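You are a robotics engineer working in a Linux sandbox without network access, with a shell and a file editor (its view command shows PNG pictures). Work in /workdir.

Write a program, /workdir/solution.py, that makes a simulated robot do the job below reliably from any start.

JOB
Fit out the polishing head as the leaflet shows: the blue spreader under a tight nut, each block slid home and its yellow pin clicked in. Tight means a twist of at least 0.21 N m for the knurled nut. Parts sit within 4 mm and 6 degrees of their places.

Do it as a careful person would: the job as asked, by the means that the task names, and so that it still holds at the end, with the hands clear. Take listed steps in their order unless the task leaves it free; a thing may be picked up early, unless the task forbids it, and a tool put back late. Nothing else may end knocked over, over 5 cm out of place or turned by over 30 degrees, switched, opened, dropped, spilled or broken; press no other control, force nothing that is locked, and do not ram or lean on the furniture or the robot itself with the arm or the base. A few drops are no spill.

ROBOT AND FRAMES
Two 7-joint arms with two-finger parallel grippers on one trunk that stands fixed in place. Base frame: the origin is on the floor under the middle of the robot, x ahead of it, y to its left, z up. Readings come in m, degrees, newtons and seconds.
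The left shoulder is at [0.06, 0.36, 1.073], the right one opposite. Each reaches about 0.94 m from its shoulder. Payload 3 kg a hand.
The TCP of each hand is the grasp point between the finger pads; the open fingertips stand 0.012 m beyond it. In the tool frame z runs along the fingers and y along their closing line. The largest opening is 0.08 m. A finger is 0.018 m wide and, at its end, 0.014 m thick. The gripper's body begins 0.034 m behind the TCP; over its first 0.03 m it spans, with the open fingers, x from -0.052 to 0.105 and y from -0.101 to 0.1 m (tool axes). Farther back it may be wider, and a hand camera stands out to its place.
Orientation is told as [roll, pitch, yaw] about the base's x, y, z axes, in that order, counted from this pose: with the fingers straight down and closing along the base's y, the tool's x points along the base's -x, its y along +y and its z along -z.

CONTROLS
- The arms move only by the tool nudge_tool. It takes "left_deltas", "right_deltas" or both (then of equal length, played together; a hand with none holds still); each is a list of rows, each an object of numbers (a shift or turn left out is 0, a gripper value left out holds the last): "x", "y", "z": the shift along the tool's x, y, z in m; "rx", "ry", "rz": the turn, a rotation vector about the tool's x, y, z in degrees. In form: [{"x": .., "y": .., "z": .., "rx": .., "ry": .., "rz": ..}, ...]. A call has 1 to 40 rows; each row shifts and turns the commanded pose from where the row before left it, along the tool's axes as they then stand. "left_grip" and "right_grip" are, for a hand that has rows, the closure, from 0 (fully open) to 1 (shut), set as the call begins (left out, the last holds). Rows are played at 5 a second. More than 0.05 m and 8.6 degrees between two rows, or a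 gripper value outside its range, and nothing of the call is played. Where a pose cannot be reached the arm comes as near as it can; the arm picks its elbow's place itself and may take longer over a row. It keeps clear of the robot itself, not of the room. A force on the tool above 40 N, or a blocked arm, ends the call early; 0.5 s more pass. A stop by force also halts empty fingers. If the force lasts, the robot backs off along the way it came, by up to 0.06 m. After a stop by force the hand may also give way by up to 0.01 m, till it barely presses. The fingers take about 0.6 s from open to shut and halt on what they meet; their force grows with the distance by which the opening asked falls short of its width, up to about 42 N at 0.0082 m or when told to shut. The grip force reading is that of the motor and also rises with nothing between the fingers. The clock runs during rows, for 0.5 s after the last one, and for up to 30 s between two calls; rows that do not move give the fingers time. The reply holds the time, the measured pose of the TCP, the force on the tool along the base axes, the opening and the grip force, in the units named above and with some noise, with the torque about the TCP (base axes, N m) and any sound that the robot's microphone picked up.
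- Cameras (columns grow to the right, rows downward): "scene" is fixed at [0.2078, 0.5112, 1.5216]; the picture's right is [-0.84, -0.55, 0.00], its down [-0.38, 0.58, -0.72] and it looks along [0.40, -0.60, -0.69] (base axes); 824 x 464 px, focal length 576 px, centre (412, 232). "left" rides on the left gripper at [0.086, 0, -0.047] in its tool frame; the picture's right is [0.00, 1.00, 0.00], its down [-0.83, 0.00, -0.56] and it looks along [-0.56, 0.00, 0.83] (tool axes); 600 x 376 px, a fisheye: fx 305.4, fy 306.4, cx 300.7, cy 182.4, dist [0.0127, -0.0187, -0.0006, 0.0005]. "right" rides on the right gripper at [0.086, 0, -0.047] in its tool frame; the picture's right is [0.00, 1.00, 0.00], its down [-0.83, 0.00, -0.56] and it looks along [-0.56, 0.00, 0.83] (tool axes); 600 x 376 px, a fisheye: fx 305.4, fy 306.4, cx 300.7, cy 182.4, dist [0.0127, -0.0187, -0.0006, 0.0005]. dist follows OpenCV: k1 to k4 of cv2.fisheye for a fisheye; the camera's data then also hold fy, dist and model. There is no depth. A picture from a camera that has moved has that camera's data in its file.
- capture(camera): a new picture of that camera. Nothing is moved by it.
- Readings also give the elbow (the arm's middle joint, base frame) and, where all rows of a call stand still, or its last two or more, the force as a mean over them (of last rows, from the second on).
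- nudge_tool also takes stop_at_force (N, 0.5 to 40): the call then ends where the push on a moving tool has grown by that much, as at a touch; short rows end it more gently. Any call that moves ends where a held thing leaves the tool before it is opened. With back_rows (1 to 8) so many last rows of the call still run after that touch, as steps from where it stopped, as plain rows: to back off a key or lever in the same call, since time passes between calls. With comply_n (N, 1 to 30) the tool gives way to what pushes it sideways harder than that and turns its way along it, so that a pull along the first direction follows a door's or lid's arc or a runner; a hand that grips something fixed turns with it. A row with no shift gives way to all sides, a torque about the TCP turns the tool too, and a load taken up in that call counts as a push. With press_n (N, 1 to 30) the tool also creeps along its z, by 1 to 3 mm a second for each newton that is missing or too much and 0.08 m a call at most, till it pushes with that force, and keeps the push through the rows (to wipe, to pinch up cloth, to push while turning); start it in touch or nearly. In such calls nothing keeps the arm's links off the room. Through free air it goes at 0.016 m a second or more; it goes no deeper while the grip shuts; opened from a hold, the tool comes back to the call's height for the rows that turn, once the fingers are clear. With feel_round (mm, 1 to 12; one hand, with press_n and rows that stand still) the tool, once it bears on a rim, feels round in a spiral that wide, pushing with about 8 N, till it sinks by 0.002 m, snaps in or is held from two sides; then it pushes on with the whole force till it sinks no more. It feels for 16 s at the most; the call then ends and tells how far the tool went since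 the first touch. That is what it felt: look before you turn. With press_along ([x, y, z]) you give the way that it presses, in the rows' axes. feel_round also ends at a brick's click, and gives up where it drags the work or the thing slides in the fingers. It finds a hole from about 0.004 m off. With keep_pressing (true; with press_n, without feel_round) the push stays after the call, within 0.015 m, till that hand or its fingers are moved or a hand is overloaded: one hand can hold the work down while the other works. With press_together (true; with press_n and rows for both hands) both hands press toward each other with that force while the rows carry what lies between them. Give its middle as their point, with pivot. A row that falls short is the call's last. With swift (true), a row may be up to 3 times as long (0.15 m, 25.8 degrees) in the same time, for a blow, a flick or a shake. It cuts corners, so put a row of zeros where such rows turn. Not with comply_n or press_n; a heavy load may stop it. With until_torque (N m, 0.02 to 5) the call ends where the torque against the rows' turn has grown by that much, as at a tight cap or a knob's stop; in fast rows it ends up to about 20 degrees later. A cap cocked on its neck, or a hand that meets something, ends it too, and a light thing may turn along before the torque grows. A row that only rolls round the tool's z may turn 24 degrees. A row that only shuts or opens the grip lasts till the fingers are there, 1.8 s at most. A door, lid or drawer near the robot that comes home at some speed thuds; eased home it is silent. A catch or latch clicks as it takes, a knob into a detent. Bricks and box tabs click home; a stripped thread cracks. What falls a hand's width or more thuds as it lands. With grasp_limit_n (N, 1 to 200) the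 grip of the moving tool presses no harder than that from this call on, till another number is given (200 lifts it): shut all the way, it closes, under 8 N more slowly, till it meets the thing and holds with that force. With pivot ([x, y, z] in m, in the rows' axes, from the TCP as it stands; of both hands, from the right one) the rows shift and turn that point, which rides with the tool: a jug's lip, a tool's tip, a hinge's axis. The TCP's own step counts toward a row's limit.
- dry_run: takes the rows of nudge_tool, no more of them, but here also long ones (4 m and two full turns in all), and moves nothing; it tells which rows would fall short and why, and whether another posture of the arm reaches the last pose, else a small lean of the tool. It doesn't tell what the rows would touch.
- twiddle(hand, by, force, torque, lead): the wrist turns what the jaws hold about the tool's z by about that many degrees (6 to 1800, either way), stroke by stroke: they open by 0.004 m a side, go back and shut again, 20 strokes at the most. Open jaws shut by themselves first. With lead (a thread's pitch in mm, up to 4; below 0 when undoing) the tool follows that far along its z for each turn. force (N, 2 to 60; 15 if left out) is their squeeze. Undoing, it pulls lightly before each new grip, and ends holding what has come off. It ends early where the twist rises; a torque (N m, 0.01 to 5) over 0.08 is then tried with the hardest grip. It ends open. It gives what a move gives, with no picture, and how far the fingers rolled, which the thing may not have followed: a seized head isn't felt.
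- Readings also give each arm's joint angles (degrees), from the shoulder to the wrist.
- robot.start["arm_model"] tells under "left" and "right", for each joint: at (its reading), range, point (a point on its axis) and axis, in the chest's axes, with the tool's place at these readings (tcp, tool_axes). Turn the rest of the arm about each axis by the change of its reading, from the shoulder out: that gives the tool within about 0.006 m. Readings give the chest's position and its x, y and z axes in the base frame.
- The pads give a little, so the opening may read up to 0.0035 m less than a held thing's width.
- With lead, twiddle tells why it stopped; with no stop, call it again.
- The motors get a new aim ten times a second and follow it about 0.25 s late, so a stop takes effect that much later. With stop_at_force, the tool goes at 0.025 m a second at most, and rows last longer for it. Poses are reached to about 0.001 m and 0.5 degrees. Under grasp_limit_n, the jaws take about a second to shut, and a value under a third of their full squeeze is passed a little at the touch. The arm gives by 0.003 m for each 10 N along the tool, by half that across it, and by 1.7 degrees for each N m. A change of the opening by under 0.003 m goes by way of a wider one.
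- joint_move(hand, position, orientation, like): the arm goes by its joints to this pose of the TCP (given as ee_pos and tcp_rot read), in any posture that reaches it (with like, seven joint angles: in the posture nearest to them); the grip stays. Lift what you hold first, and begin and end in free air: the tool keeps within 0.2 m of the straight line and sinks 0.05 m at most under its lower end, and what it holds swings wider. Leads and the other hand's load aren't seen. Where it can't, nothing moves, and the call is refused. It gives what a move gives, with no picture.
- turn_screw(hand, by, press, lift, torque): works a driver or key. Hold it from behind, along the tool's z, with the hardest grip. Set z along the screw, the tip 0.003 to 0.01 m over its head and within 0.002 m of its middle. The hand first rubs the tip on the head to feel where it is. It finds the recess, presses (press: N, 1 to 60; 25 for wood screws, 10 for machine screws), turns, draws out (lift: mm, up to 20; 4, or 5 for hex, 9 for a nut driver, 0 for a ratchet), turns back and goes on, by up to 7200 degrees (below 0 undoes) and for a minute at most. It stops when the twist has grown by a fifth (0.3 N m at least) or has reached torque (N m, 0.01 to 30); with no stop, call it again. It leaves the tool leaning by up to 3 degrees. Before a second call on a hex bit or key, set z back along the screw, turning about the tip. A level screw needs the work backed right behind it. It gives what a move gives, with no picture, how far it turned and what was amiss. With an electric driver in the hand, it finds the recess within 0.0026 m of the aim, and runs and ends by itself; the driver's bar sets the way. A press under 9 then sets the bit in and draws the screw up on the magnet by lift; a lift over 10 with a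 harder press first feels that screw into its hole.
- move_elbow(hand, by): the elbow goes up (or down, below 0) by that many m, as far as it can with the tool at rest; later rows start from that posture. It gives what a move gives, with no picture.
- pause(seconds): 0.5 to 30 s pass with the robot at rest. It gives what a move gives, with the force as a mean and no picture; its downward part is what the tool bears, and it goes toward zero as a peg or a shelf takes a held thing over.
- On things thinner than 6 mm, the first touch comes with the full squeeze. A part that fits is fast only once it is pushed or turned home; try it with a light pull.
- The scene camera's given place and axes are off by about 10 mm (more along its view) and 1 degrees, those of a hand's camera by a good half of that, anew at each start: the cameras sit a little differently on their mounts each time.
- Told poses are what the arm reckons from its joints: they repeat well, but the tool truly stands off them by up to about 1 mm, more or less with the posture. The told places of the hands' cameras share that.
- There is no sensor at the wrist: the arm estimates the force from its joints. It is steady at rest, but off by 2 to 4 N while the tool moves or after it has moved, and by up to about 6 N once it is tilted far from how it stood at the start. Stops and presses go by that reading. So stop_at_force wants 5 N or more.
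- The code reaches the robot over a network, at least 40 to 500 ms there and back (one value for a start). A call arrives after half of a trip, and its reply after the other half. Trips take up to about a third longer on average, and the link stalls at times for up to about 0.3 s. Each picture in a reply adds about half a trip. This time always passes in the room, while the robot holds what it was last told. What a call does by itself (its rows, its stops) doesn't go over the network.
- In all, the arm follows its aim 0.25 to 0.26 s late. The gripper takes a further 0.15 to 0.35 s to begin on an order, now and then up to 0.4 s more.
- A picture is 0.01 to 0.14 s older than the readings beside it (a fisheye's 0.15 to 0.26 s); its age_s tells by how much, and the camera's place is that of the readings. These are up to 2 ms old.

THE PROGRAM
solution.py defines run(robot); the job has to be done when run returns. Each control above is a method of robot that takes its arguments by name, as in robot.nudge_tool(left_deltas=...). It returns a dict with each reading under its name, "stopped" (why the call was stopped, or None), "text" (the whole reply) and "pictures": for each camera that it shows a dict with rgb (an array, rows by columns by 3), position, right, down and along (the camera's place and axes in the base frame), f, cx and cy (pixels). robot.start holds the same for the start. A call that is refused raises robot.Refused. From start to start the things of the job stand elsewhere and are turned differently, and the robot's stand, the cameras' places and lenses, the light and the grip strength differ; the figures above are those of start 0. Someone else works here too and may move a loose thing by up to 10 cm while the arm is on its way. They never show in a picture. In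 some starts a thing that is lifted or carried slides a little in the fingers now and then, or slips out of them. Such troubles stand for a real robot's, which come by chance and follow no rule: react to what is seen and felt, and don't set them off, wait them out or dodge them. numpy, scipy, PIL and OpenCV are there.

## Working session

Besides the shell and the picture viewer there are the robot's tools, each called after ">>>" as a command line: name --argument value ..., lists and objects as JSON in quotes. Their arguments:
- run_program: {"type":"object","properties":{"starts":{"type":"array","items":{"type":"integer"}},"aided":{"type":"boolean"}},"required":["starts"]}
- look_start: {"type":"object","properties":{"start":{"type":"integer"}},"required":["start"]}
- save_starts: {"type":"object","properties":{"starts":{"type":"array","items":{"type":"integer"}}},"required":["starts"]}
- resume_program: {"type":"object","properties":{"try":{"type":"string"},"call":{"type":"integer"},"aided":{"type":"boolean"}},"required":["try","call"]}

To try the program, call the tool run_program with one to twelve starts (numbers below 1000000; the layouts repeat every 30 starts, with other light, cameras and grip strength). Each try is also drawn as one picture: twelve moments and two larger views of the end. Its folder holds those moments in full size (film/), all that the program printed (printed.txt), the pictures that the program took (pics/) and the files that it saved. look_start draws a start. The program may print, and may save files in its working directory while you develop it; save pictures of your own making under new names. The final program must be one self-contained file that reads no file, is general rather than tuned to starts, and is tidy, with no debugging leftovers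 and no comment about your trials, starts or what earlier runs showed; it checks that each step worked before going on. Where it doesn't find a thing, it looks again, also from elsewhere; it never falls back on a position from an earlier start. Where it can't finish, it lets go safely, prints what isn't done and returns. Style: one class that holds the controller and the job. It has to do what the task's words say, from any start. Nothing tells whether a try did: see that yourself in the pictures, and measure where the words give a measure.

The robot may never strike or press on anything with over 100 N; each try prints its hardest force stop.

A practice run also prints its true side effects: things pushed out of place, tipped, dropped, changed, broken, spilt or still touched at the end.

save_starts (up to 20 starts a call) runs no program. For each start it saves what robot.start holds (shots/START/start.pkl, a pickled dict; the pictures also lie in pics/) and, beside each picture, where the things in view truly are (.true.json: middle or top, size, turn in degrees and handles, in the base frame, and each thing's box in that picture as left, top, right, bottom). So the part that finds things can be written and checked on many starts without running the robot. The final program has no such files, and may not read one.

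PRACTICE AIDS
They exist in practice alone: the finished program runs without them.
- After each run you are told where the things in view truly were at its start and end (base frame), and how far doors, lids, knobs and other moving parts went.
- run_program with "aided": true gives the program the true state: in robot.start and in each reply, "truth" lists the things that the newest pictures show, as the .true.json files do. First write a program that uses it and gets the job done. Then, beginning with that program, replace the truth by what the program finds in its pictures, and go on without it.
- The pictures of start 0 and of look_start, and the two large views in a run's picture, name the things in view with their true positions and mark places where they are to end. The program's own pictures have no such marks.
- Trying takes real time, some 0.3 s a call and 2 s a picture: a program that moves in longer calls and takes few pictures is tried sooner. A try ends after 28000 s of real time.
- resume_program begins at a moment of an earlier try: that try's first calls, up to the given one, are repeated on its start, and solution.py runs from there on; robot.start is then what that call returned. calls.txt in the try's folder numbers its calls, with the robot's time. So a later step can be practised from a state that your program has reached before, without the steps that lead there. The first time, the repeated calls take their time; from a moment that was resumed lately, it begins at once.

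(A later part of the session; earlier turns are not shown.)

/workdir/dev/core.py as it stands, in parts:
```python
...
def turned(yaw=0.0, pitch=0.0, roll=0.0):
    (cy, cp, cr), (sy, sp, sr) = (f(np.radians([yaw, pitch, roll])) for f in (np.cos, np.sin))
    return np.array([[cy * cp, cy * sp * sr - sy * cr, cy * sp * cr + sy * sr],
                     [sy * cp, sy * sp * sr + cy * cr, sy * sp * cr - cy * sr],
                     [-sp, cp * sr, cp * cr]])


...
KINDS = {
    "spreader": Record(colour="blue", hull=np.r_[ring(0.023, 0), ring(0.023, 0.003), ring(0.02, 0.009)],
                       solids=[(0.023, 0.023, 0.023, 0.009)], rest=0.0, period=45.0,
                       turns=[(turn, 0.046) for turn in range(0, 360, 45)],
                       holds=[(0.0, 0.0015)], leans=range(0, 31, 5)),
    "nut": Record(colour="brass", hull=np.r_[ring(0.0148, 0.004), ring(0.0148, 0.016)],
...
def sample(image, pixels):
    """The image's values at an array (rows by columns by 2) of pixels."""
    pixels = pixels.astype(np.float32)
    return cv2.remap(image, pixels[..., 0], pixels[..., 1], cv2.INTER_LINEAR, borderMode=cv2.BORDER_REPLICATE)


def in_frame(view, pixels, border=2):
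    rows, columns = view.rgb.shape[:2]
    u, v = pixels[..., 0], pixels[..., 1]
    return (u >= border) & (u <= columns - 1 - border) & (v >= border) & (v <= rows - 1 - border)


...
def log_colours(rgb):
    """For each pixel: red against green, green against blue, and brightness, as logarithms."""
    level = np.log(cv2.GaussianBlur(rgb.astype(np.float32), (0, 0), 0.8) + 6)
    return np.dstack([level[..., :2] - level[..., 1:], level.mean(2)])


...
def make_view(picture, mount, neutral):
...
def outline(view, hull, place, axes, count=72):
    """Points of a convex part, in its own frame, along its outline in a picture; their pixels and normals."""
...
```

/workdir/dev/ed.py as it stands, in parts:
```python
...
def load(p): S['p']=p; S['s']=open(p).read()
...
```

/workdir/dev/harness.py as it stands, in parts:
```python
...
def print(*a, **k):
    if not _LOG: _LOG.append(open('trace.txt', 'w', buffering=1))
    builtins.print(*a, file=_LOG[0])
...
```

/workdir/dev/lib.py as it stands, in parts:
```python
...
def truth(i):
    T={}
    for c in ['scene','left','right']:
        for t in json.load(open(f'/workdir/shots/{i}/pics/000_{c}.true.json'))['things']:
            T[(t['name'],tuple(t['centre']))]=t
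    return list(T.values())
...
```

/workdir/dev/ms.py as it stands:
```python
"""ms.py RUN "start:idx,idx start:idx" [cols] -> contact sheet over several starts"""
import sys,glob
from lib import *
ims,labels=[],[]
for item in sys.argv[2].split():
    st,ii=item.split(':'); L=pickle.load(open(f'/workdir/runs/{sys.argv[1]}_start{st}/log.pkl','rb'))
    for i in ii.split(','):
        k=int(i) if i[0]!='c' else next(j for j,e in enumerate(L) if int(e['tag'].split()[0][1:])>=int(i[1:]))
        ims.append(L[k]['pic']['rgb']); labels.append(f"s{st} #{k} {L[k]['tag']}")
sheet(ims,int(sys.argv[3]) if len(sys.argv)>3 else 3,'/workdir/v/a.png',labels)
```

View /workdir/runs/013_start15/film.png

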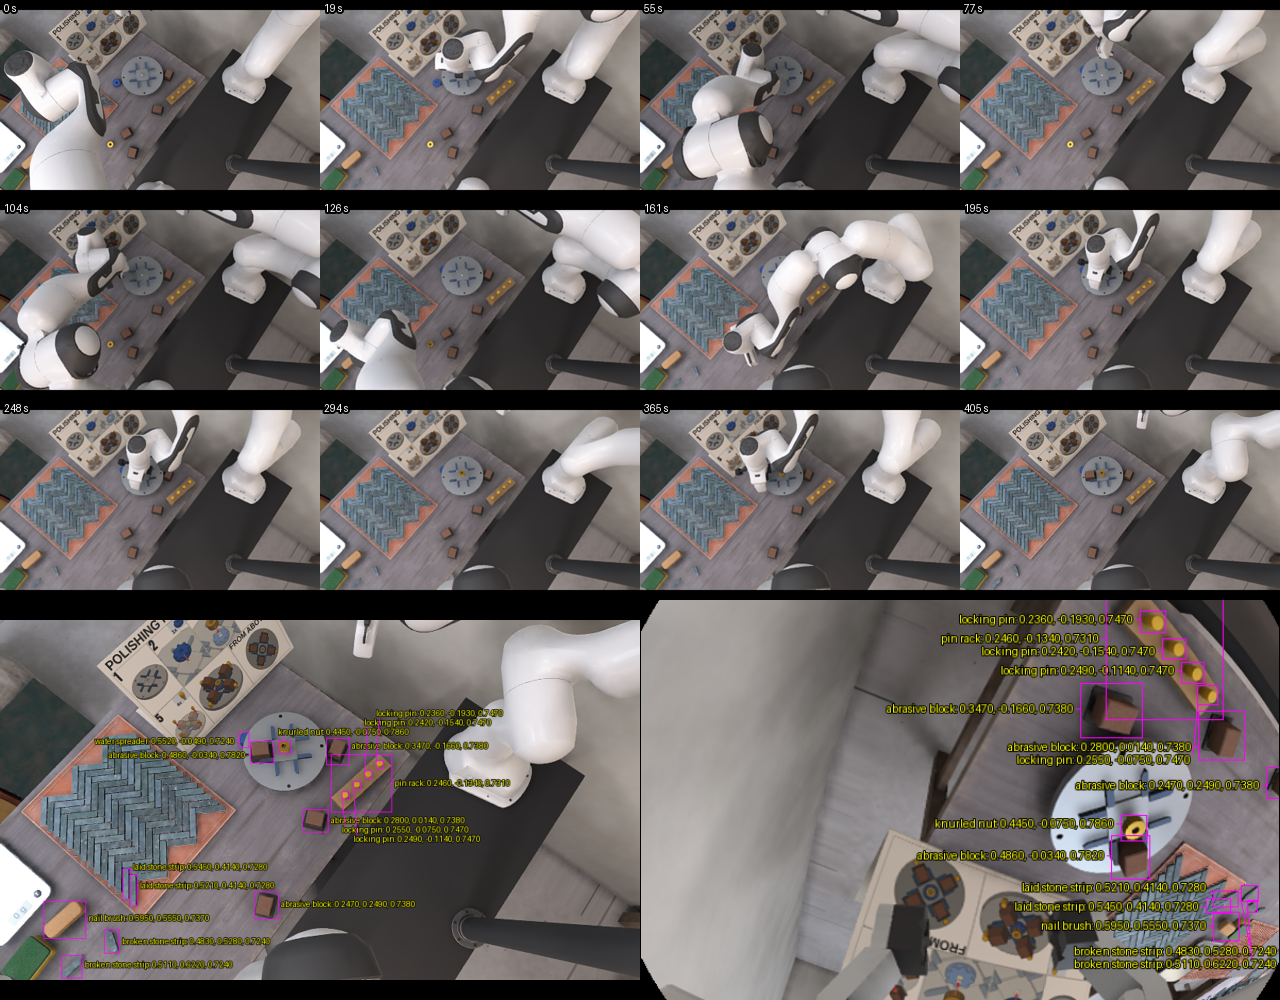

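```bash
cd /workdir/dev; cat > t21.py <<'EOF'
import pickle,lib,numpy as np
from core import *
H=pickle.load(open('heads.pkl','rb'))
for i in range(30):
    h=np.array(H[i][:2]); s=[]
    for t in lib.truth(i):
        d=np.array(t['centre'][:2])-h; r=np.hypot(*d)
        if t['name']=='leaflet': s.append(f"leaflet {np.round(1000*d)} z{t['centre'][2]} y{t['yaw']} size{t.get('size')} tilt{t.get('tilt')}")
        if t['name'] in('water spreader','knurled nut','abrasive block') and r<0.15: s.append(f"{t['name'].split()[1]} {np.round(1000*d)} r{1000*r:.0f}")
        if t['name']=='locking pin' and r<0.125: s.append(f"pin r{1000*r:.0f}")
    print(i,np.round(h,3),'; '.join(s))
EOF
python3 t21.py; python3 t18.py "[9,16,26,28,13]" d; grep -B3 "pick = False" ../runs/013_start{8,13,2}/trace.txt | grep "measure\|^.*> pick" | cut -c20-150 | tail -12
```

```text
0 [ 0.745 -0.175] 
1 [ 0.795 -0.125] 
2 [ 0.695 -0.025] spreader [ -6. 133.] r133
3 [ 0.795 -0.225] block [-133.   45.] r140
4 [ 0.795 -0.075] pin r114; pin r112; pin r124
5 [ 0.795 -0.075] 
6 [ 0.695 -0.175] 
7 [ 0.745 -0.225] nut [ 51. 130.] r140
8 [ 0.695 -0.125] spreader [-54. 130.] r141
9 [ 0.795 -0.125] nut [ 34. 126.] r131
10 [ 0.645 -0.075] 
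11 [ 0.795 -0.175] 
12 [ 0.745 -0.025] block [-44. 143.] r150; pin r122
13 [ 0.795 -0.025] 
14 [ 0.695 -0.125] spreader [   1. -143.] r143
15 [ 0.445 -0.075] spreader [ 90. 104.] r138; block [-98. -91.] r134; leaflet [289. -59.] z0.853 y-93.0 size[0.42, 0.193, 0.265] tilt0
16 [ 0.795 -0.225] block [-99. 107.] r146; nut [ 67. 100.] r120
17 [ 0.595 -0.025] spreader [ 63. 118.] r134
18 [ 0.695 -0.075] 
19 [ 0.795 -0.125] 
20 [ 0.795 -0.025] block [-15. 132.] r133
21 [ 0.795 -0.125] block [-104. -102.] r146
22 [ 0.645 -0.075] block [-130.   72.] r149; block [ 27. 125.] r128
23 [ 0.795 -0.075] 
24 [ 0.695 -0.125] spreader [ 39. 129.] r135; pin r123; pin r114; pin r119
25 [ 0.795 -0.125] pin r120
26 [ 0.795 -0.125] nut [ 30. 123.] r127
27 [ 0.795 -0.125] 
28 [ 0.645 -0.125] block [-60. -76.] r97; nut [-92. 102.] r137
29 [ 0.795 -0.025] spreader [-48. 127.] r136
    9 nut seat [(np.float64(4.0), 32, 'r', 0, 45, 0.03), (np.float64(4.0), 32, 'r', 0, 60, 0.03), (np.float64(4.0), 32, 'r', 0, 75, 0.03)]
    9 nut [0.829 0.001] [(np.float64(-0.8), -2, 'l', 35, 103, 0.03), (np.float64(-7.4), 0, 'r', 20, 223, 0.03), (np.float64(-0.4), -6, 'l', 30, 103, 0.03)]
9 sR **nut** bR30(46,s17) bR20 bR bL> bR pR30h(50,s21) pR20h pR pR 2s
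    16 nut seat [(np.float64(4.0), 56, 'r', 0, 45, 0.03), (np.float64(4.0), 56, 'r', 0, 60, 0.03), (np.float64(4.0), 56, 'r', 0, 75, 0.03)]
    16 nut [ 0.862 -0.125] [(np.float64(-7.7), 2, 'r', 15, 215, 0.03), (np.float64(-6.3), -4, 'r', 20, -115, 0.03), (np.float64(-9.2), 13, 'r', 20, 215, 0.03)]
16 sR **nut** bR15 bR15 bR5h bR25 pR20h pR10 pR pR 2s
    26 nut seat [(np.float64(4.0), 32, 'r', 0, 45, 0.03), (np.float64(4.0), 32, 'r', 0, 60, 0.03), (np.float64(4.0), 32, 'r', 0, 75, 0.03)]
    26 nut [ 0.825 -0.002] [(np.float64(-5.0), 0, 'l', 30, 106, 0.03), (np.float64(-5.5), 4, 'l', 35, 106, 0.03), (np.float64(-9.3), 4, 'r', 20, 226, 0.03)]
26 sL> sR **nut** bR30(46,s17) bR25 bR10 bR10 pR30h(50,s21) pR20h pR pR 2s
    28 spreader seat [(np.float64(1.5), 171, 'r', 0, 45, 0.046), (np.float64(1.5), 171, 'r', 0, 135, 0.046), (np.float64(1.5), 171, 'r', 0, 225, 0.046)]
    28 spreader [ 0.789 -0.012] [(np.float64(-6.3), 52, 'r', 30, 177, 0.046), (np.float64(-6.3), 44, 'l', 30, -183, 0.046), (np.float64(-6.6), 45, 'r', 25, 177, 0.046)]
    28 block seat [(np.float64(12.0), 224, 'r', 0, 225, 0.034), (np.float64(12.0), 224, 'r', 0, 45, 0.034), (np.float64(12.0), 239, 'r', 5, 225, 0.034)]
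    28 block [ 0.585 -0.201] [(np.float64(-18.5), 53, 'l', 30, -158, 0.034), (np.float64(-19.2), 51, 'l', 25, -158, 0.034), (np.float64(-19.8), 55, 'l', 35, -158, 0.034)]
28 **spreader** nL bL bR bL **block** pR pR pR pRh 4s
    13 pin seat [(np.float64(-0.9), 4, 'l', 35, -155, 0.016), (np.float64(-0.9), 9, 'l', 40, -155, 0.016), (np.float64(-1.3), 13, 'l', 45, -155, 0.016)]
    13 pin [ 0.654 -0.053] [(np.float64(11.9), 146, 'r', 10, 149, 0.016), (np.float64(11.9), 107, 'l', 10, -211, 0.016), (np.float64(11.0), 153, 'r', 15, 149, 0.016)]
    13 pin [ 0.667 -0.091] [(np.float64(12.0), 34, 'l', 10, -111, 0.016), (np.float64(11.6), 39, 'l', 5, -111, 0.016), (np.float64(11.1), 28, 'l', 15, -111, 0.016)]
    13 pin [ 0.68  -0.129] [(np.float64(12.0), 136, 'r', 0, -101, 0.016), (np.float64(12.0), 137, 'r', 0, -91, 0.016), (np.float64(12.0), 145, 'r', 5, -101, 0.016)]
    13 pin [ 0.693 -0.167] [(np.float64(12.0), 137, 'r', 0, -71, 0.016), (np.float64(12.0), 137, 'r', 0, -61, 0.016), (np.float64(12.0), 137, 'r', 0, 69, 0.016)]
13 sL20(53,s29) nL> nR-3(59,s6) bL35L(72,s21) bR30L(63,s28) bL bL15L **pin** pR30hd10(83,s7) pL pR 6s
trace.txt-    measure spreader [0.6198 0.0654 0.7203] y-8.6 s0.94
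/trace.txt-    measure block [0.7427 0.2932 0.7189] y25.0 s0.00
/trace.txt-    measure block [0.7499 0.357  0.7189] y135.4 s1.00
trace.txt-    measure spreader [0.6905 0.1075 0.7194] y-25.0 s0.40
trace.txt-    measure spreader [0.6905 0.1081 0.7194] y-24.4 s0.42
trace.txt-    measure spreader [0.6903 0.1078 0.7194] y-25.7 s0.40
trace.txt-    measure spreader [0.6901 0.1074 0.7194] y-25.6 s0.39
trace.txt-    measure spreader [0.6909 0.1078 0.7194] y-25.7 s0.40
trace.txt-    measure spreader [0.6905 0.1082 0.7194] y-24.4 s0.42
trace.txt-    measure spreader [0.6906 0.1077 0.7194] y-25.3 s0.40
trace.txt-    measure spreader [0.6905 0.1077 0.7194] y-25.7 s0.41
trace.txt-    measure block [0.5737 0.2181 0.7194] y160.8 s0.00
```

```bash
cd /workdir/dev; python3 ms.py 009 "28:0,1,2,3,4,5,6,7,8"
```

```text
(no output)
```

View /workdir/v/a.png

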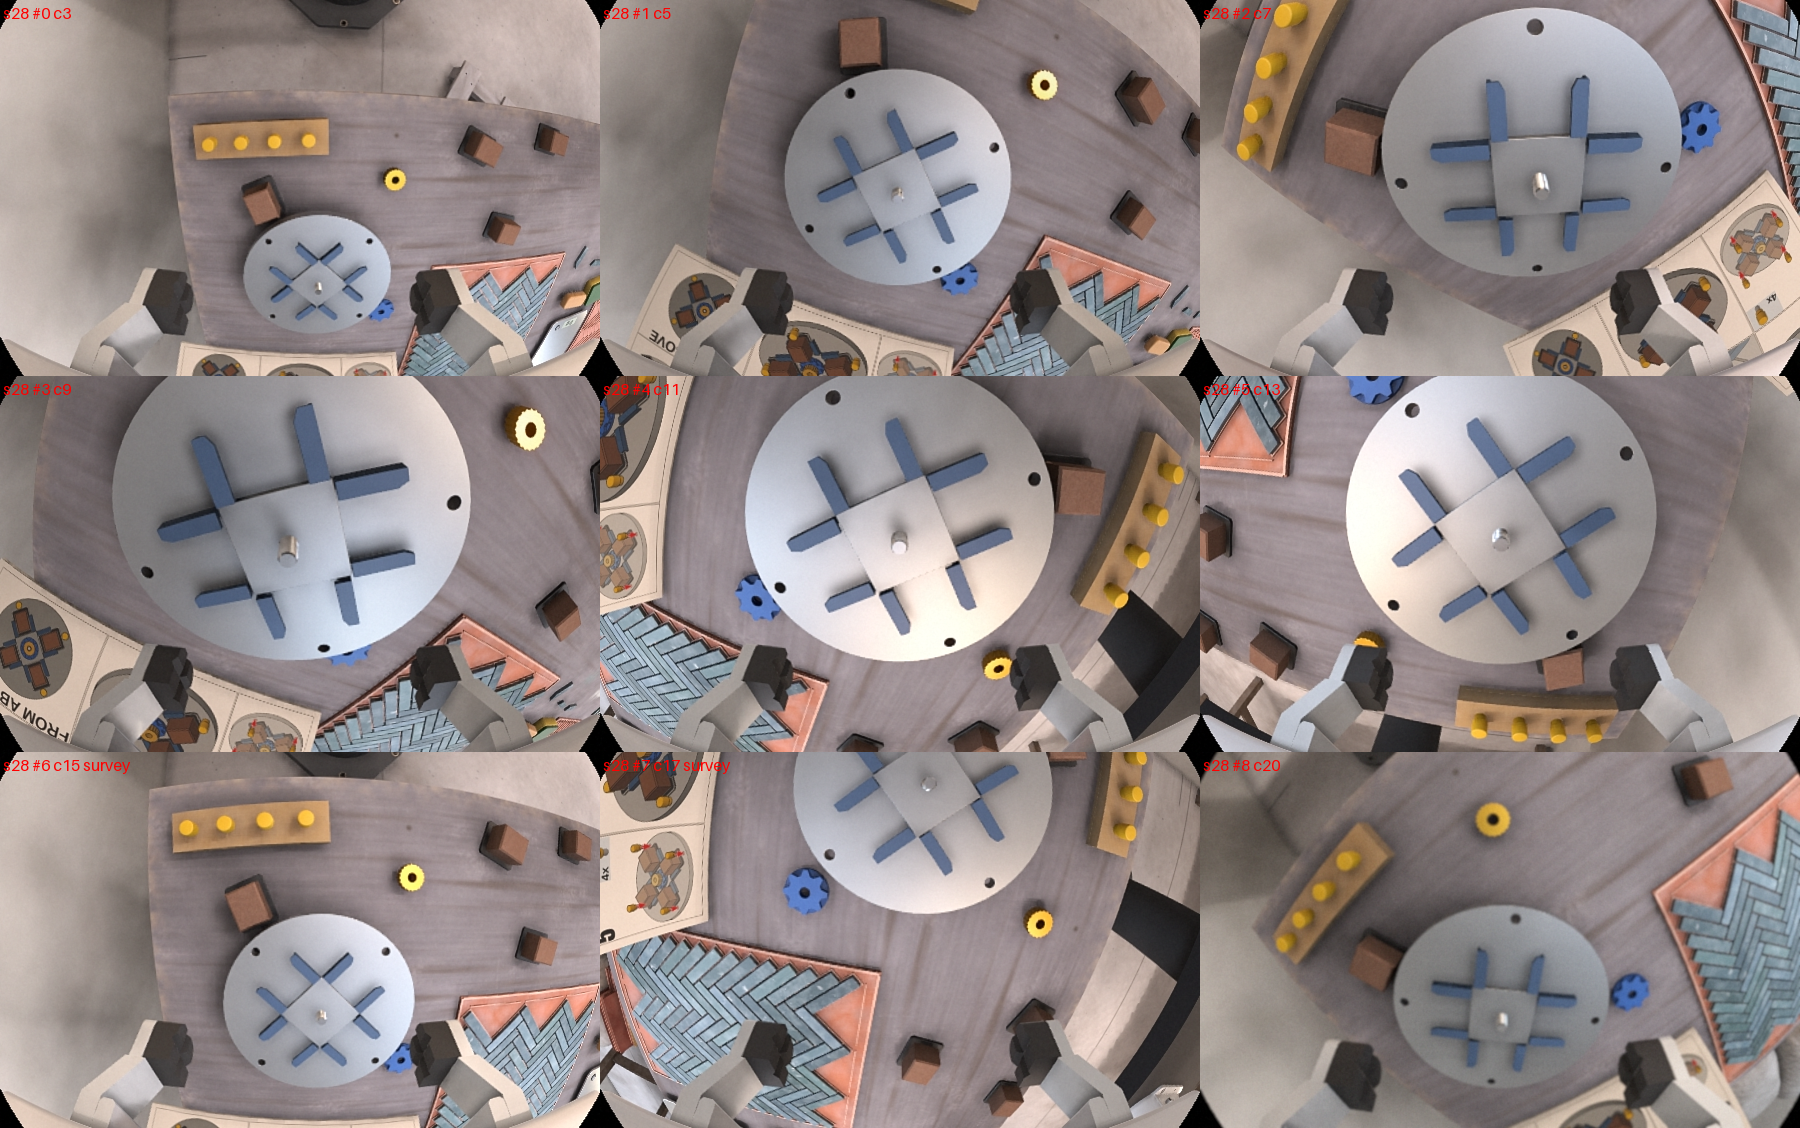

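```bash
cd /workdir/dev; python3 - <<'EOF'
import pickle
H=pickle.load(open('heads.pkl','rb')); print(type(H),H[28]); 
import numpy as np
H[28]=type(H[28])([0.695,*H[28][1:]]) if not isinstance(H[28],np.ndarray) else np.r_[0.695,H[28][1:]]
pickle.dump(H,open('heads.pkl','wb'))
EOF
cat > t22.py <<'EOF'
import pickle,glob,numpy as np
from core import *
names=set()
for d in sorted(glob.glob('/workdir/runs/013_*')+glob.glob('/workdir/runs/009_*')):
    L=pickle.load(open(d+'/log.pkl','rb')); X=pickle.load(open(d+'/extra.pkl','rb'))
    H=pickle.load(open('heads.pkl','rb')); h=np.array(H[int(d.split('start')[1])%30][:2])
    T={}
    for e in L:
        for t in e['truth'] or []: T.setdefault(t['name'],t); names.add(t['name'])
    t=T.get('leaflet')
    print(d[-11:],h,np.round(X.get('head',[0])[:2],3), t and (np.round(np.array(t['centre'][:2])-h,3),t['yaw'],t['size']))
print(names)
EOF
python3 t22.py
```

```text
<class 'dict'> (0.645, -0.125, 0.78)
/009_start1 [ 0.795 -0.125] [0] None
009_start12 [ 0.745 -0.025] [0] (array([ 0.275, -0.059]), -96.0, [0.42, 0.193, 0.265])
/009_start2 [ 0.695 -0.025] [0] (array([ 0.251, -0.069]), -92.0, [0.42, 0.193, 0.265])
009_start20 [ 0.795 -0.025] [0] (array([ 0.272, -0.064]), -94.0, [0.42, 0.193, 0.265])
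009_start24 [ 0.695 -0.125] [0] (array([ 0.235, -0.061]), -84.0, [0.42, 0.193, 0.265])
009_start28 [ 0.695 -0.125] [0] (array([ 0.3  , -0.051]), -92.0, [0.42, 0.193, 0.265])
/009_start6 [ 0.695 -0.175] [0] (array([ 0.285, -0.058]), -88.0, [0.42, 0.193, 0.265])
/009_start7 [ 0.745 -0.225] [0] (array([ 0.268, -0.058]), -95.0, [0.42, 0.193, 0.265])
/013_start0 [ 0.745 -0.175] [ 0.745 -0.174] (array([ 0.29 , -0.065]), -89.0, [0.42, 0.193, 0.265])
013_start12 [ 0.745 -0.025] [ 0.744 -0.026] (array([ 0.275, -0.059]), -96.0, [0.42, 0.193, 0.265])
013_start13 [ 0.795 -0.025] [ 0.795 -0.025] (array([ 0.336, -0.059]), -89.0, [0.42, 0.193, 0.265])
013_start14 [ 0.695 -0.125] [ 0.695 -0.125] (array([ 0.338, -0.048]), -88.0, [0.42, 0.193, 0.265])
013_start15 [ 0.445 -0.075] [ 0.445 -0.075] (array([ 0.289, -0.059]), -93.0, [0.42, 0.193, 0.265])
013_start18 [ 0.695 -0.075] [ 0.696 -0.075] (array([ 0.292, -0.057]), -96.0, [0.42, 0.193, 0.265])
/013_start2 [ 0.695 -0.025] [ 0.695 -0.026] (array([ 0.251, -0.069]), -92.0, [0.42, 0.193, 0.265])
013_start24 [ 0.695 -0.125] [ 0.696 -0.125] (array([ 0.235, -0.061]), -84.0, [0.42, 0.193, 0.265])
/013_start3 [ 0.795 -0.225] [ 0.795 -0.224] (array([ 0.27 , -0.054]), -86.0, [0.42, 0.193, 0.265])
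/013_start6 [ 0.695 -0.175] [ 0.696 -0.175] (array([ 0.285, -0.058]), -88.0, [0.42, 0.193, 0.265])
/013_start7 [ 0.745 -0.225] [ 0.745 -0.224] (array([ 0.268, -0.058]), -95.0, [0.42, 0.193, 0.265])
/013_start8 [ 0.695 -0.125] [ 0.695 -0.126] (array([ 0.251, -0.047]), -90.0, [0.42, 0.193, 0.265])
{'nail brush', 'broken stone strip', 'locking pin', 'abrasive block', 'water spreader', 'pin rack', 'leaflet', 'knurled nut', 'laid stone strip'}
```

```bash
cd /workdir/dev; cat > d13.py <<'EOF'
import pickle,glob,numpy as np
from core import *
NAME={'water spreader':'spreader','knurled nut':'nut','abrasive block':'block','locking pin':'pin','pin rack':'rack'}
def runs(pat):
    for d in sorted(glob.glob(f'/workdir/runs/{pat}*')):
        L=pickle.load(open(d+'/log.pkl','rb')); X=pickle.load(open(d+'/extra.pkl','rb')); yield d.split('start')[1],L,X
def view(e,X): return make_view(e['pic'],X['mount'][e['cam']],X['neutral'][e['cam']])
def things(e): return [Record(name=NAME[t['name']],place=np.r_[t['centre'][:2],t['foot_top_z'][0]-0.0005],yaw=t['yaw'],tilt=t['tilt']) for t in e['truth'] if t['name'] in NAME]
EOF
cat > t23.py <<'EOF'
from d13 import *
rows=[]
for st,L,X in runs('013'):
    for i,e in enumerate(L):
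        if not e['tag'].endswith('pick'): continue
        v=view(e,X); lc=log_colours(v.rgb)-X['neutral'][e['cam']]
        for t in things(e):
            if t.name=='rack' or t.tilt>3 or np.linalg.norm(t.place-v.origin)>0.17: continue
            _,px,n=outline(v,KINDS[t.name].hull,t.place,turned(t.yaw))
            if not in_frame(v,px).all() or abs(px[:,0].mean()-300)>30: continue
            m=px.mean(0); ins=sample(lc,np.array([m+0.8*(px-m)]))[0]; out=sample(lc,np.array([px+14*n]))[0]; g=sample(v.grey,np.array([m+0.8*(px-m)]))[0]
            rows.append((t.name,st,i,np.percentile(ins[:,0],[15,50]),np.percentile(ins[:,1],[15,50]),np.median(out,0),np.percentile(g,15)))
for name,key in (('block',lambda r:r[3][0]+r[4][0]),('pin',lambda r:r[4][0])):
    R=sorted([r for r in rows if r[0]==name],key=key); print(name,len(R))
    for r in R[:10]+R[len(R)//2:len(R)//2+2]+R[-2:]: print('  ',r[1],r[2],'red',np.round(r[3],2),'yellow',np.round(r[4],2),'outside',np.round(r[5],2),'grey',round(r[6]))
EOF
python3 t23.py
```

```text
block 117
   3 49 red [0.17 0.19] yellow [0.11 0.14] outside [ 0.   -0.01 -0.45] grey 58
   3 50 red [0.17 0.19] yellow [0.12 0.13] outside [-0.01 -0.02 -0.55] grey 47
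   12 31 red [0.18 0.21] yellow [0.11 0.13] outside [-0.01 -0.02 -0.71] grey 53
   13 37 red [0.19 0.21] yellow [0.11 0.13] outside [-0.   -0.03 -0.71] grey 46
   3 48 red [0.19 0.22] yellow [0.12 0.16] outside [ 0.   -0.02 -0.37] grey 69
   12 30 red [0.19 0.22] yellow [0.12 0.13] outside [-0.   -0.03 -0.87] grey 55
   13 36 red [0.19 0.21] yellow [0.12 0.13] outside [-0.   -0.03 -0.57] grey 51
   13 31 red [0.18 0.2 ] yellow [0.14 0.16] outside [-0.01 -0.   -0.75] grey 43
   3 32 red [0.19 0.21] yellow [0.14 0.16] outside [-0.   -0.02 -0.84] grey 44
   12 43 red [0.18 0.22] yellow [0.15 0.18] outside [-0.01  0.01 -0.63] grey 44
   15 43 red [0.2  0.23] yellow [0.16 0.21] outside [ 0.01  0.01 -0.8 ] grey 28
   6 42 red [0.21 0.26] yellow [0.15 0.21] outside [-0.    0.01 -0.96] grey 38
   6 46 red [0.23 0.25] yellow [0.18 0.19] outside [ 0.01 -0.01 -0.33] grey 41
   6 23 red [0.23 0.24] yellow [0.18 0.19] outside [ 0.01 -0.02 -0.25] grey 33
pin 106
   12 61 red [-0.05  0.19] yellow [0.01 0.93] outside [-0.04  0.01 -0.51] grey 19
   12 69 red [-0.05  0.12] yellow [0.02 0.75] outside [-0.01  0.02 -0.31] grey 42
   12 66 red [-0.05  0.11] yellow [0.02 0.74] outside [-0.01  0.02 -0.32] grey 39
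   12 60 red [-0.04  0.19] yellow [0.03 0.98] outside [ 0.01  0.02 -0.44] grey 30
   24 79 red [-0.03  0.18] yellow [0.03 0.95] outside [ 0.01  0.03 -0.11] grey 85
   24 75 red [-0.03  0.17] yellow [0.03 0.81] outside [ 0.01  0.03 -0.02] grey 100
   24 83 red [-0.03  0.18] yellow [0.03 0.94] outside [ 0.01  0.03 -0.1 ] grey 85
   24 73 red [-0.03  0.17] yellow [0.04 0.85] outside [ 0.01  0.03 -0.12] grey 85
   24 71 red [-0.03  0.18] yellow [0.04 0.97] outside [ 0.01  0.03 -0.1 ] grey 93
   24 81 red [-0.03  0.18] yellow [0.04 1.02] outside [ 0.    0.03 -0.13] grey 88
   7 58 red [0.19 0.21] yellow [0.61 1.16] outside [ 0.16  0.27 -0.01] grey 72
   7 72 red [0.17 0.25] yellow [0.61 0.8 ] outside [ 0.05  0.09 -1.16] grey 19
   12 54 red [0.21 0.25] yellow [1.08 1.22] outside [ 0.16  0.3  -0.99] grey 47
   12 59 red [0.18 0.2 ] yellow [1.1  1.22] outside [ 0.06  0.11 -0.37] grey 46
```

```bash
cd /workdir/dev
cat > t24.py <<'EOF'
import re,glob,sys,numpy as np
num=r'(-?[\d.]+(?:e-?\d+)?)'
for d in sorted(glob.glob(f'/workdir/runs/{sys.argv[1]}_*')):
    out=[]; cur=None
    for l in open(d+'/trace.txt'):
        m=re.match(r'> fit_(\w+) .*?(right|left) lean(-?\d+)',l)
        if m: cur=[m[1][0],m[2][0],m[3],None,None]; continue
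        if l.startswith('> '): cur=None
        if not cur: continue
        if l.startswith('< bring'): v=[float(x) for x in re.findall(num,l)]; cur[3]=np.array(v[:3]); cur[4]=v[3]; first=None; continue
        m=re.search(r' t([\d.]+) (\[.*?\])',l)
        if m and cur[3] is not None:
            p=np.array(eval(m[2])); a=np.radians(cur[4]); e=1000*(p-cur[3]); e=np.array([e[0]*np.cos(a)+e[1]*np.sin(a),-e[0]*np.sin(a)+e[1]*np.cos(a),e[2]])
            if first is None: first=(float(m[1]),e[2])
            elif cur[0]=='p' and 'press_n' in l: out.append(f"p{cur[1]}{cur[2]} touch{first[1]:.0f} {float(m[1])-first[0]:.0f}s {np.round(e,1)}"); cur=None
            elif cur[0]=='s' and 'grip' in l: out.append(f"s touch{first[1]:.0f} {np.round(e,1)}"); cur=None
            elif cur[0]=='b' and 'stop_at' in l: out.append(f"b{cur[1]}{cur[2]} z{first[1]:.1f} {np.hypot(*e[:2]):.1f}"); cur=None
    print(d[-7:],' | '.join(out))
EOF
python3 t24.py 013; python3 - <<'EOF'
import pickle
L=pickle.load(open('/workdir/runs/013_start3/log.pkl','rb'))
for i,e in enumerate(L[58:],58):
    t=[t for t in e['truth'] if t['name']=='locking pin' and t['tilt']>5]
    if t: print(i,e['tag'],t); break
EOF
grep -h -B1 "< check" ../runs/013*/trace.txt | grep "< check" | sed -e 's/[][(),<>@]/ /g' | awk '{printf "%s %.1f %s; ", substr($3,1,1), 1000*sqrt(($4-$9)^2+($5-$10)^2), $8}' | fold -w 4000
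```

```text
_start0 
start12 s touch-0 [ 0.5  0.5 -0.2] | bl15 z0.7 41.6 | br20 z0.1 41.4 | bl0 z0.0 41.4 | bl0 z1.3 42.1 | pl20 touch7 10s [-1.6 -0.6 -0.1] | pr10 touch11 4s [ 0.7 -2.   0.2] | pl0 touch5 8s [-0.6  0.3 -0.2]
start13 s touch1 [-0.1 -0.6  0.6] | bl35 z0.0 41.7 | br30 z0.2 40.8 | bl0 z0.3 41.6 | bl15 z0.2 41.6 | pr30 touch6 8s [-0.3 -0.7  1.1] | pl0 touch8 4s [0.4 1.  0. ] | pr0 touch6 9s [ 1.9 -0.1 -1.1]
start14 s touch2 [0.7 0.3 2.6] | br0 z0.1 42.2 | br0 z-0.1 41.6 | bl0 z0.7 42.2 | bl0 z0.0 40.5 | pr0 touch13 9s [ 4.5 -0.5 -0.5] | pr0 touch13 7s [ 4.2 -0.2 -0.5] | pr0 touch13 6s [ 3.5 -1.1 -0.4] | pr5 touch13 5s [ 3.2 -0.4 -0.4]
start15 br0 z0.1 38.5
start18 s touch18 [-1.   0.9  0.9] | br5 z-0.7 39.7 | br0 z4.8 39.3 | bl0 z0.8 38.4 | bl0 z0.9 38.8 | pr5 touch6 8s [-0.7 -0.6  1.3] | pr0 touch15 4s [1.5 1.4 1.9] | pr0 touch14 6s [2.1 2.7 2.3] | pr0 touch14 6s [1.4 2.9 1.6]
_start2 bl0 z0.3 39.5 | br0 z0.3 40.0 | bl0 z-0.1 15.0
start24 br0 z0.0 43.1 | br0 z-0.1 42.0 | br0 z0.1 42.0 | br0 z0.1 40.4 | pr0 touch11 9s [ 2.3 -0.4 -0.2] | pr0 touch13 4s [1.7 0.4 0. ] | pr0 touch6 7s [ 0.4 -0.1  0.1]
_start3 s touch19 [-3.  -1.5  1.8] | br15 z0.0 41.2 | br15 z0.0 40.4 | br0 z0.5 40.3 | br20 z0.0 40.7 | pr20 touch13 17s [ 1.2 -0.1 11.1] | pr20 touch6 8s [ 1.9  0.8 -0.8] | pr10 touch6 4s [-0.   0.6 -0.7] | pr0 touch5 7s [ 1.3  0.1 -0.1]
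_start6 s touch17 [-2.   0.6  0.5] | br0 z0.1 42.1 | br0 z-0.1 40.6 | br0 z0.9 40.0 | br0 z0.5 40.2 | pr0 touch13 9s [ 4.3 -0.6 -0.1] | pr0 touch13 7s [ 4.4 -0.  -0.1] | pr0 touch13 6s [ 3.3 -0.2 -0.2] | pr0 touch11 4s [ 0.8  1.1 -0.4]
_start7 s touch2 [ 0.5 -0.6  1.7] | br5 z0.2 41.1 | br0 z0.2 41.9 | br0 z-0.1 42.5 | br5 z0.1 39.4 | pr0 touch13 4s [ 2.4  0.9 -0.5] | pr0 touch7 4s [0.3 0.1 0.1] | pr0 touch9 6s [ 0.1 -0.1 -0.5] | pr0 touch5 9s [ 1.3 -1.3 -0.3]
_start8 s touch1 [0.4 0.1 0.7] | br0 z0.2 39.5 | br0 z-0.1 40.4 | br0 z0.3 40.2 | br0 z-0.3 41.4 | pr0 touch6 9s [ 1.3 -0.1  0. ] | pr0 touch15 4s [ 2.  -1.1  1.9] | pr0 touch13 6s [ 3.2  0.8 -0.1] | pr0 touch5 6s [ 0.1 -0.4 -0.3]
59 c230 survey [{'name': 'locking pin', 'centre': [0.688, -0.244, 0.738], 'size': [0.016, 0.016, 0.036], 'yaw': -144.0, 'tilt': 180, 'foot_top_z': [0.72, 0.756]}]
s 0.8 s0.86; n 0.6 s1.00; b 0.8 s0.97; b 1.2 s1.00; b 0.6 s1.00; b 1.4 s0.98; p 0.1 s1.00; p 0.4 s0.97; p 0.4 s1.00; s 1.0 s0.96; n 0.3 s0.99; b 0.6 s0.99; b 0.4 s0.85; b 0.3 s1.00; b 0.6 s0.99; p 0.8 s1.00; p 0.3 s1.00; p 0.5 s0.94; s 1.7 s0.86; n 0.8 s1.00; b 0.6 s0.94; b 0.7 s0.98; b 0.9 s1.00; b 1.0 s0.99; p 0.4 s1.00; p 1.2 s0.99; p 0.7 s1.00; p 0.8 s0.96; n 0.4 s0.92; b 0.5 s0.97; s 0.9 s0.84; n 1.8 s0.99; b 1.1 s0.97; b 0.3 s0.88; b 1.2 s1.00; b 1.3 s1.00; p 2.2 s1.00; p 4.0 s0.98; p 4.6 s1.00; p 5.3 s0.80; n 0.2 s1.00; b 0.5 s0.91; b 1.0 s0.99; n 0.4 s1.00; b 0.6 s0.93; b 0.5 s0.99; b 0.7 s1.00; b 0.9 s0.99; p 1.0 s1.00; p 1.0 s0.95; p 0.5 s1.00; s 1.3 s0.89; n 0.6 s0.98; b 0.8 s0.98; b 0.8 s1.00; b 0.6 s1.00; b 0.9 s0.99; p 0.6 s1.00; p 2.2 s0.99; p 0.7 s1.00; s 0.5 s0.87; n 0.7 s1.00; b 0.5 s0.96; b 1.1 s0.97; b 0.9 s1.00; b 1.4 s0.98; p 0.2 s1.00; p 0.8 s0.98; p 0.6 s1.00; p 0.4 s0.97; s 1.6 s0.85; n 0.8 s1.00; b 0.5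 s0.95; b 0.7 s0.98; b 0.8 s0.99; b 0.9 s0.95; p 0.3 s1.00; p 1.0 s0.99; p 0.6 s1.00; p 2.0 s0.88; s 1.3 s0.88; n 0.4 s0.99; b 0.1 s0.97; b 0.9 s0.99; b 1.0 s1.00; b 0.8 s1.00; p 1.2 s1.00; p 0.9 s0.98; p 0.2 s1.00; p 0.1 s0.94; 
```

```bash
cd /workdir/dev; for s in 14 6 18; do echo S$s; grep -A14 "^> pick <pin" ../runs/013_start$s/trace.txt | grep "measure pin" | paste - - | sed 's/measure pin//g'; done; tail -1 ../runs/013_start18/trace.txt; grep "< check = (<pin\|< head_error" ../runs/013_start18/trace.txt | tail -9; python3 - <<'EOF'
import pickle,numpy as np,glob
for d in sorted(glob.glob('/workdir/runs/013*')):
    X=pickle.load(open(d+'/extra.pkl','rb')); print(d[-7:],np.round(X['head'],4),round(X['slot_yaw'],2),*[np.round(1000*X['mount'][h],1) for h in ('right','left')])
EOF
python3 ms.py 013 "14:c213,c216,c224 18:c270,c280,c290"
```

```text
S14
     [ 0.5005 -0.1425  0.7288] y0.0 s0.92	     [ 0.5042 -0.1406  0.723 ] y0.0 s0.75
     [ 0.4952 -0.1824  0.7288] y0.0 s0.95	     [ 0.4986 -0.1805  0.7235] y0.0 s0.73
     [ 0.4899 -0.2218  0.7288] y0.0 s0.97	     [ 0.4927 -0.2203  0.7242] y0.0 s0.79
     [ 0.4836 -0.2611  0.7288] y0.0 s1.00	     [ 0.4858 -0.261   0.7268] y0.0 s0.96
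S6
     [ 0.5226 -0.208   0.729 ] y0.0 s0.90	     [ 0.5261 -0.2057  0.7232] y0.0 s0.76
     [ 0.524  -0.2485  0.729 ] y0.0 s0.94	     [ 0.5267 -0.2467  0.7246] y0.0 s0.71
     [ 0.5252 -0.2887  0.729 ] y0.0 s0.94	     [ 0.528  -0.2868  0.7243] y0.0 s0.73
     [ 0.5255 -0.3285  0.729 ] y0.0 s1.00	     [ 0.5272 -0.3288  0.7276] y0.0 s0.99
S18
     [ 0.5624 -0.0837  0.7278] y0.0 s0.89	     [ 0.5615 -0.084   0.7295] y0.0 s0.66
     [ 0.5576 -0.1229  0.7278] y0.0 s0.85	     [ 0.5571 -0.1231  0.7294] y0.0 s0.66
     [ 0.5528 -0.1622  0.7278] y0.0 s0.89	     [ 0.5536 -0.1616  0.7267] y0.0 s0.80
     [ 0.5481 -0.203   0.7278] y0.0 s0.98	     [ 0.5473 -0.2031  0.7291] y0.0 s0.79
head [ 0.69565052 -0.0749639   0.762835  ] 46.364758653793004 {'right': array([ 0.69565052, -0.0749639 ,  0.762835  ]), 'left': array([ 0.69464443, -0.07525132,  0.76296545])} cpu 8.505350519
< head_error = [0. 0. 0.]
< head_error = [0. 0. 0.]
< check = (<pin@[ 0.7599 -0.1385  0.7498] y316.4 s0.98>, [ 0.7637 -0.1398  0.7498])
< head_error = [0. 0. 0.]
< head_error = [0. 0. 0.]
< check = (<pin@[ 0.6322 -0.0097  0.7498] y136.4 s1.00>, [ 0.6276 -0.0101  0.7498])
< head_error = [0. 0. 0.]
< head_error = [0. 0. 0.]
< check = (<pin@[ 0.632  -0.1378  0.7498] y226.4 s0.80>, [ 0.6308 -0.143   0.7498])
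_start0 [ 0.7447 -0.1743  0.7636] 44.88 [ -1.   -2.6  -2.2  -5.7 -11.9   0.3] [-6.2 -0.5  2.  -6.2 10.9 -6.4]
start12 [ 0.7445 -0.0259  0.7641] 45.1 [ -1.7  -6.9  -6.7 -13.9   5.3   2.8] [-2.7 -1.8 -5.2 -0.5  8.3 -7.6]
start13 [ 0.7947 -0.0246  0.7629] 45.15 [ -3.3   2.1 -12.5  -2.2   6.4  -9.9] [-4.2  4.4  2.4 -2.2  8.5  0. ]
start14 [ 0.6953 -0.1245  0.7638] 44.99 [ 5.6 -1.5  0.8 -3.6 -3.2  1.9] [-2.3  6.5 -6.7 10.1  0.5  5.7]
start15 [ 0.4445 -0.0753  0.7625] 45.3 [-8.4 -1.8 -0.9 -3.7 -6.3  7.1] [ -5.3   4.    3.   -7.2   4.  -12.7]
start18 [ 0.6957 -0.075   0.7628] 46.36 [ -6.6  -3.5  -3.5  -2.2  19.1 -14.1] [-2.   0.7 13.7 -9.4 -1.7  5.3]
_start2 [ 0.6951 -0.0262  0.7634] 44.94 [ 0.3  2.7  3.7 -4.8  1.5  1.6] [ 3.6 -2.  -1.   1.8  0.  -0.9]
start24 [ 0.6961 -0.1248  0.7628] 44.8 [-2.3  1.6  3.3 11.6 -0.2  9.9] [ 4.1  2.   0.   0.7  6.4 11.2]
_start3 [ 0.7949 -0.2241  0.7637] 44.85 [ 1.9  6.7 -0.1 -6.6 -0.7 -6.3] [-1.5  5.7 -1.9  2.3 -3.3  2.5]
_start6 [ 0.6956 -0.1751  0.764 ] 45.09 [ 6.9 -0.1 -6.6 -5.  -3.7 -9.3] [ 10.5   8.3 -11.5  -3.6   1.5  -4.2]
_start7 [ 0.7447 -0.2239  0.7633] 44.94 [ 1.  -0.6 -3.4  2.2 16.3  1.1] [ 4.8 -6.7 -8.6  6.4  3.5  0.6]
_start8 [ 0.6946 -0.1256  0.7643] 45.0 [ 1.5  3.6 -2.1 -6.3 -2.4 -7.1] [-2.9 -2.2  9.1  0.6  1.4  8. ]
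```

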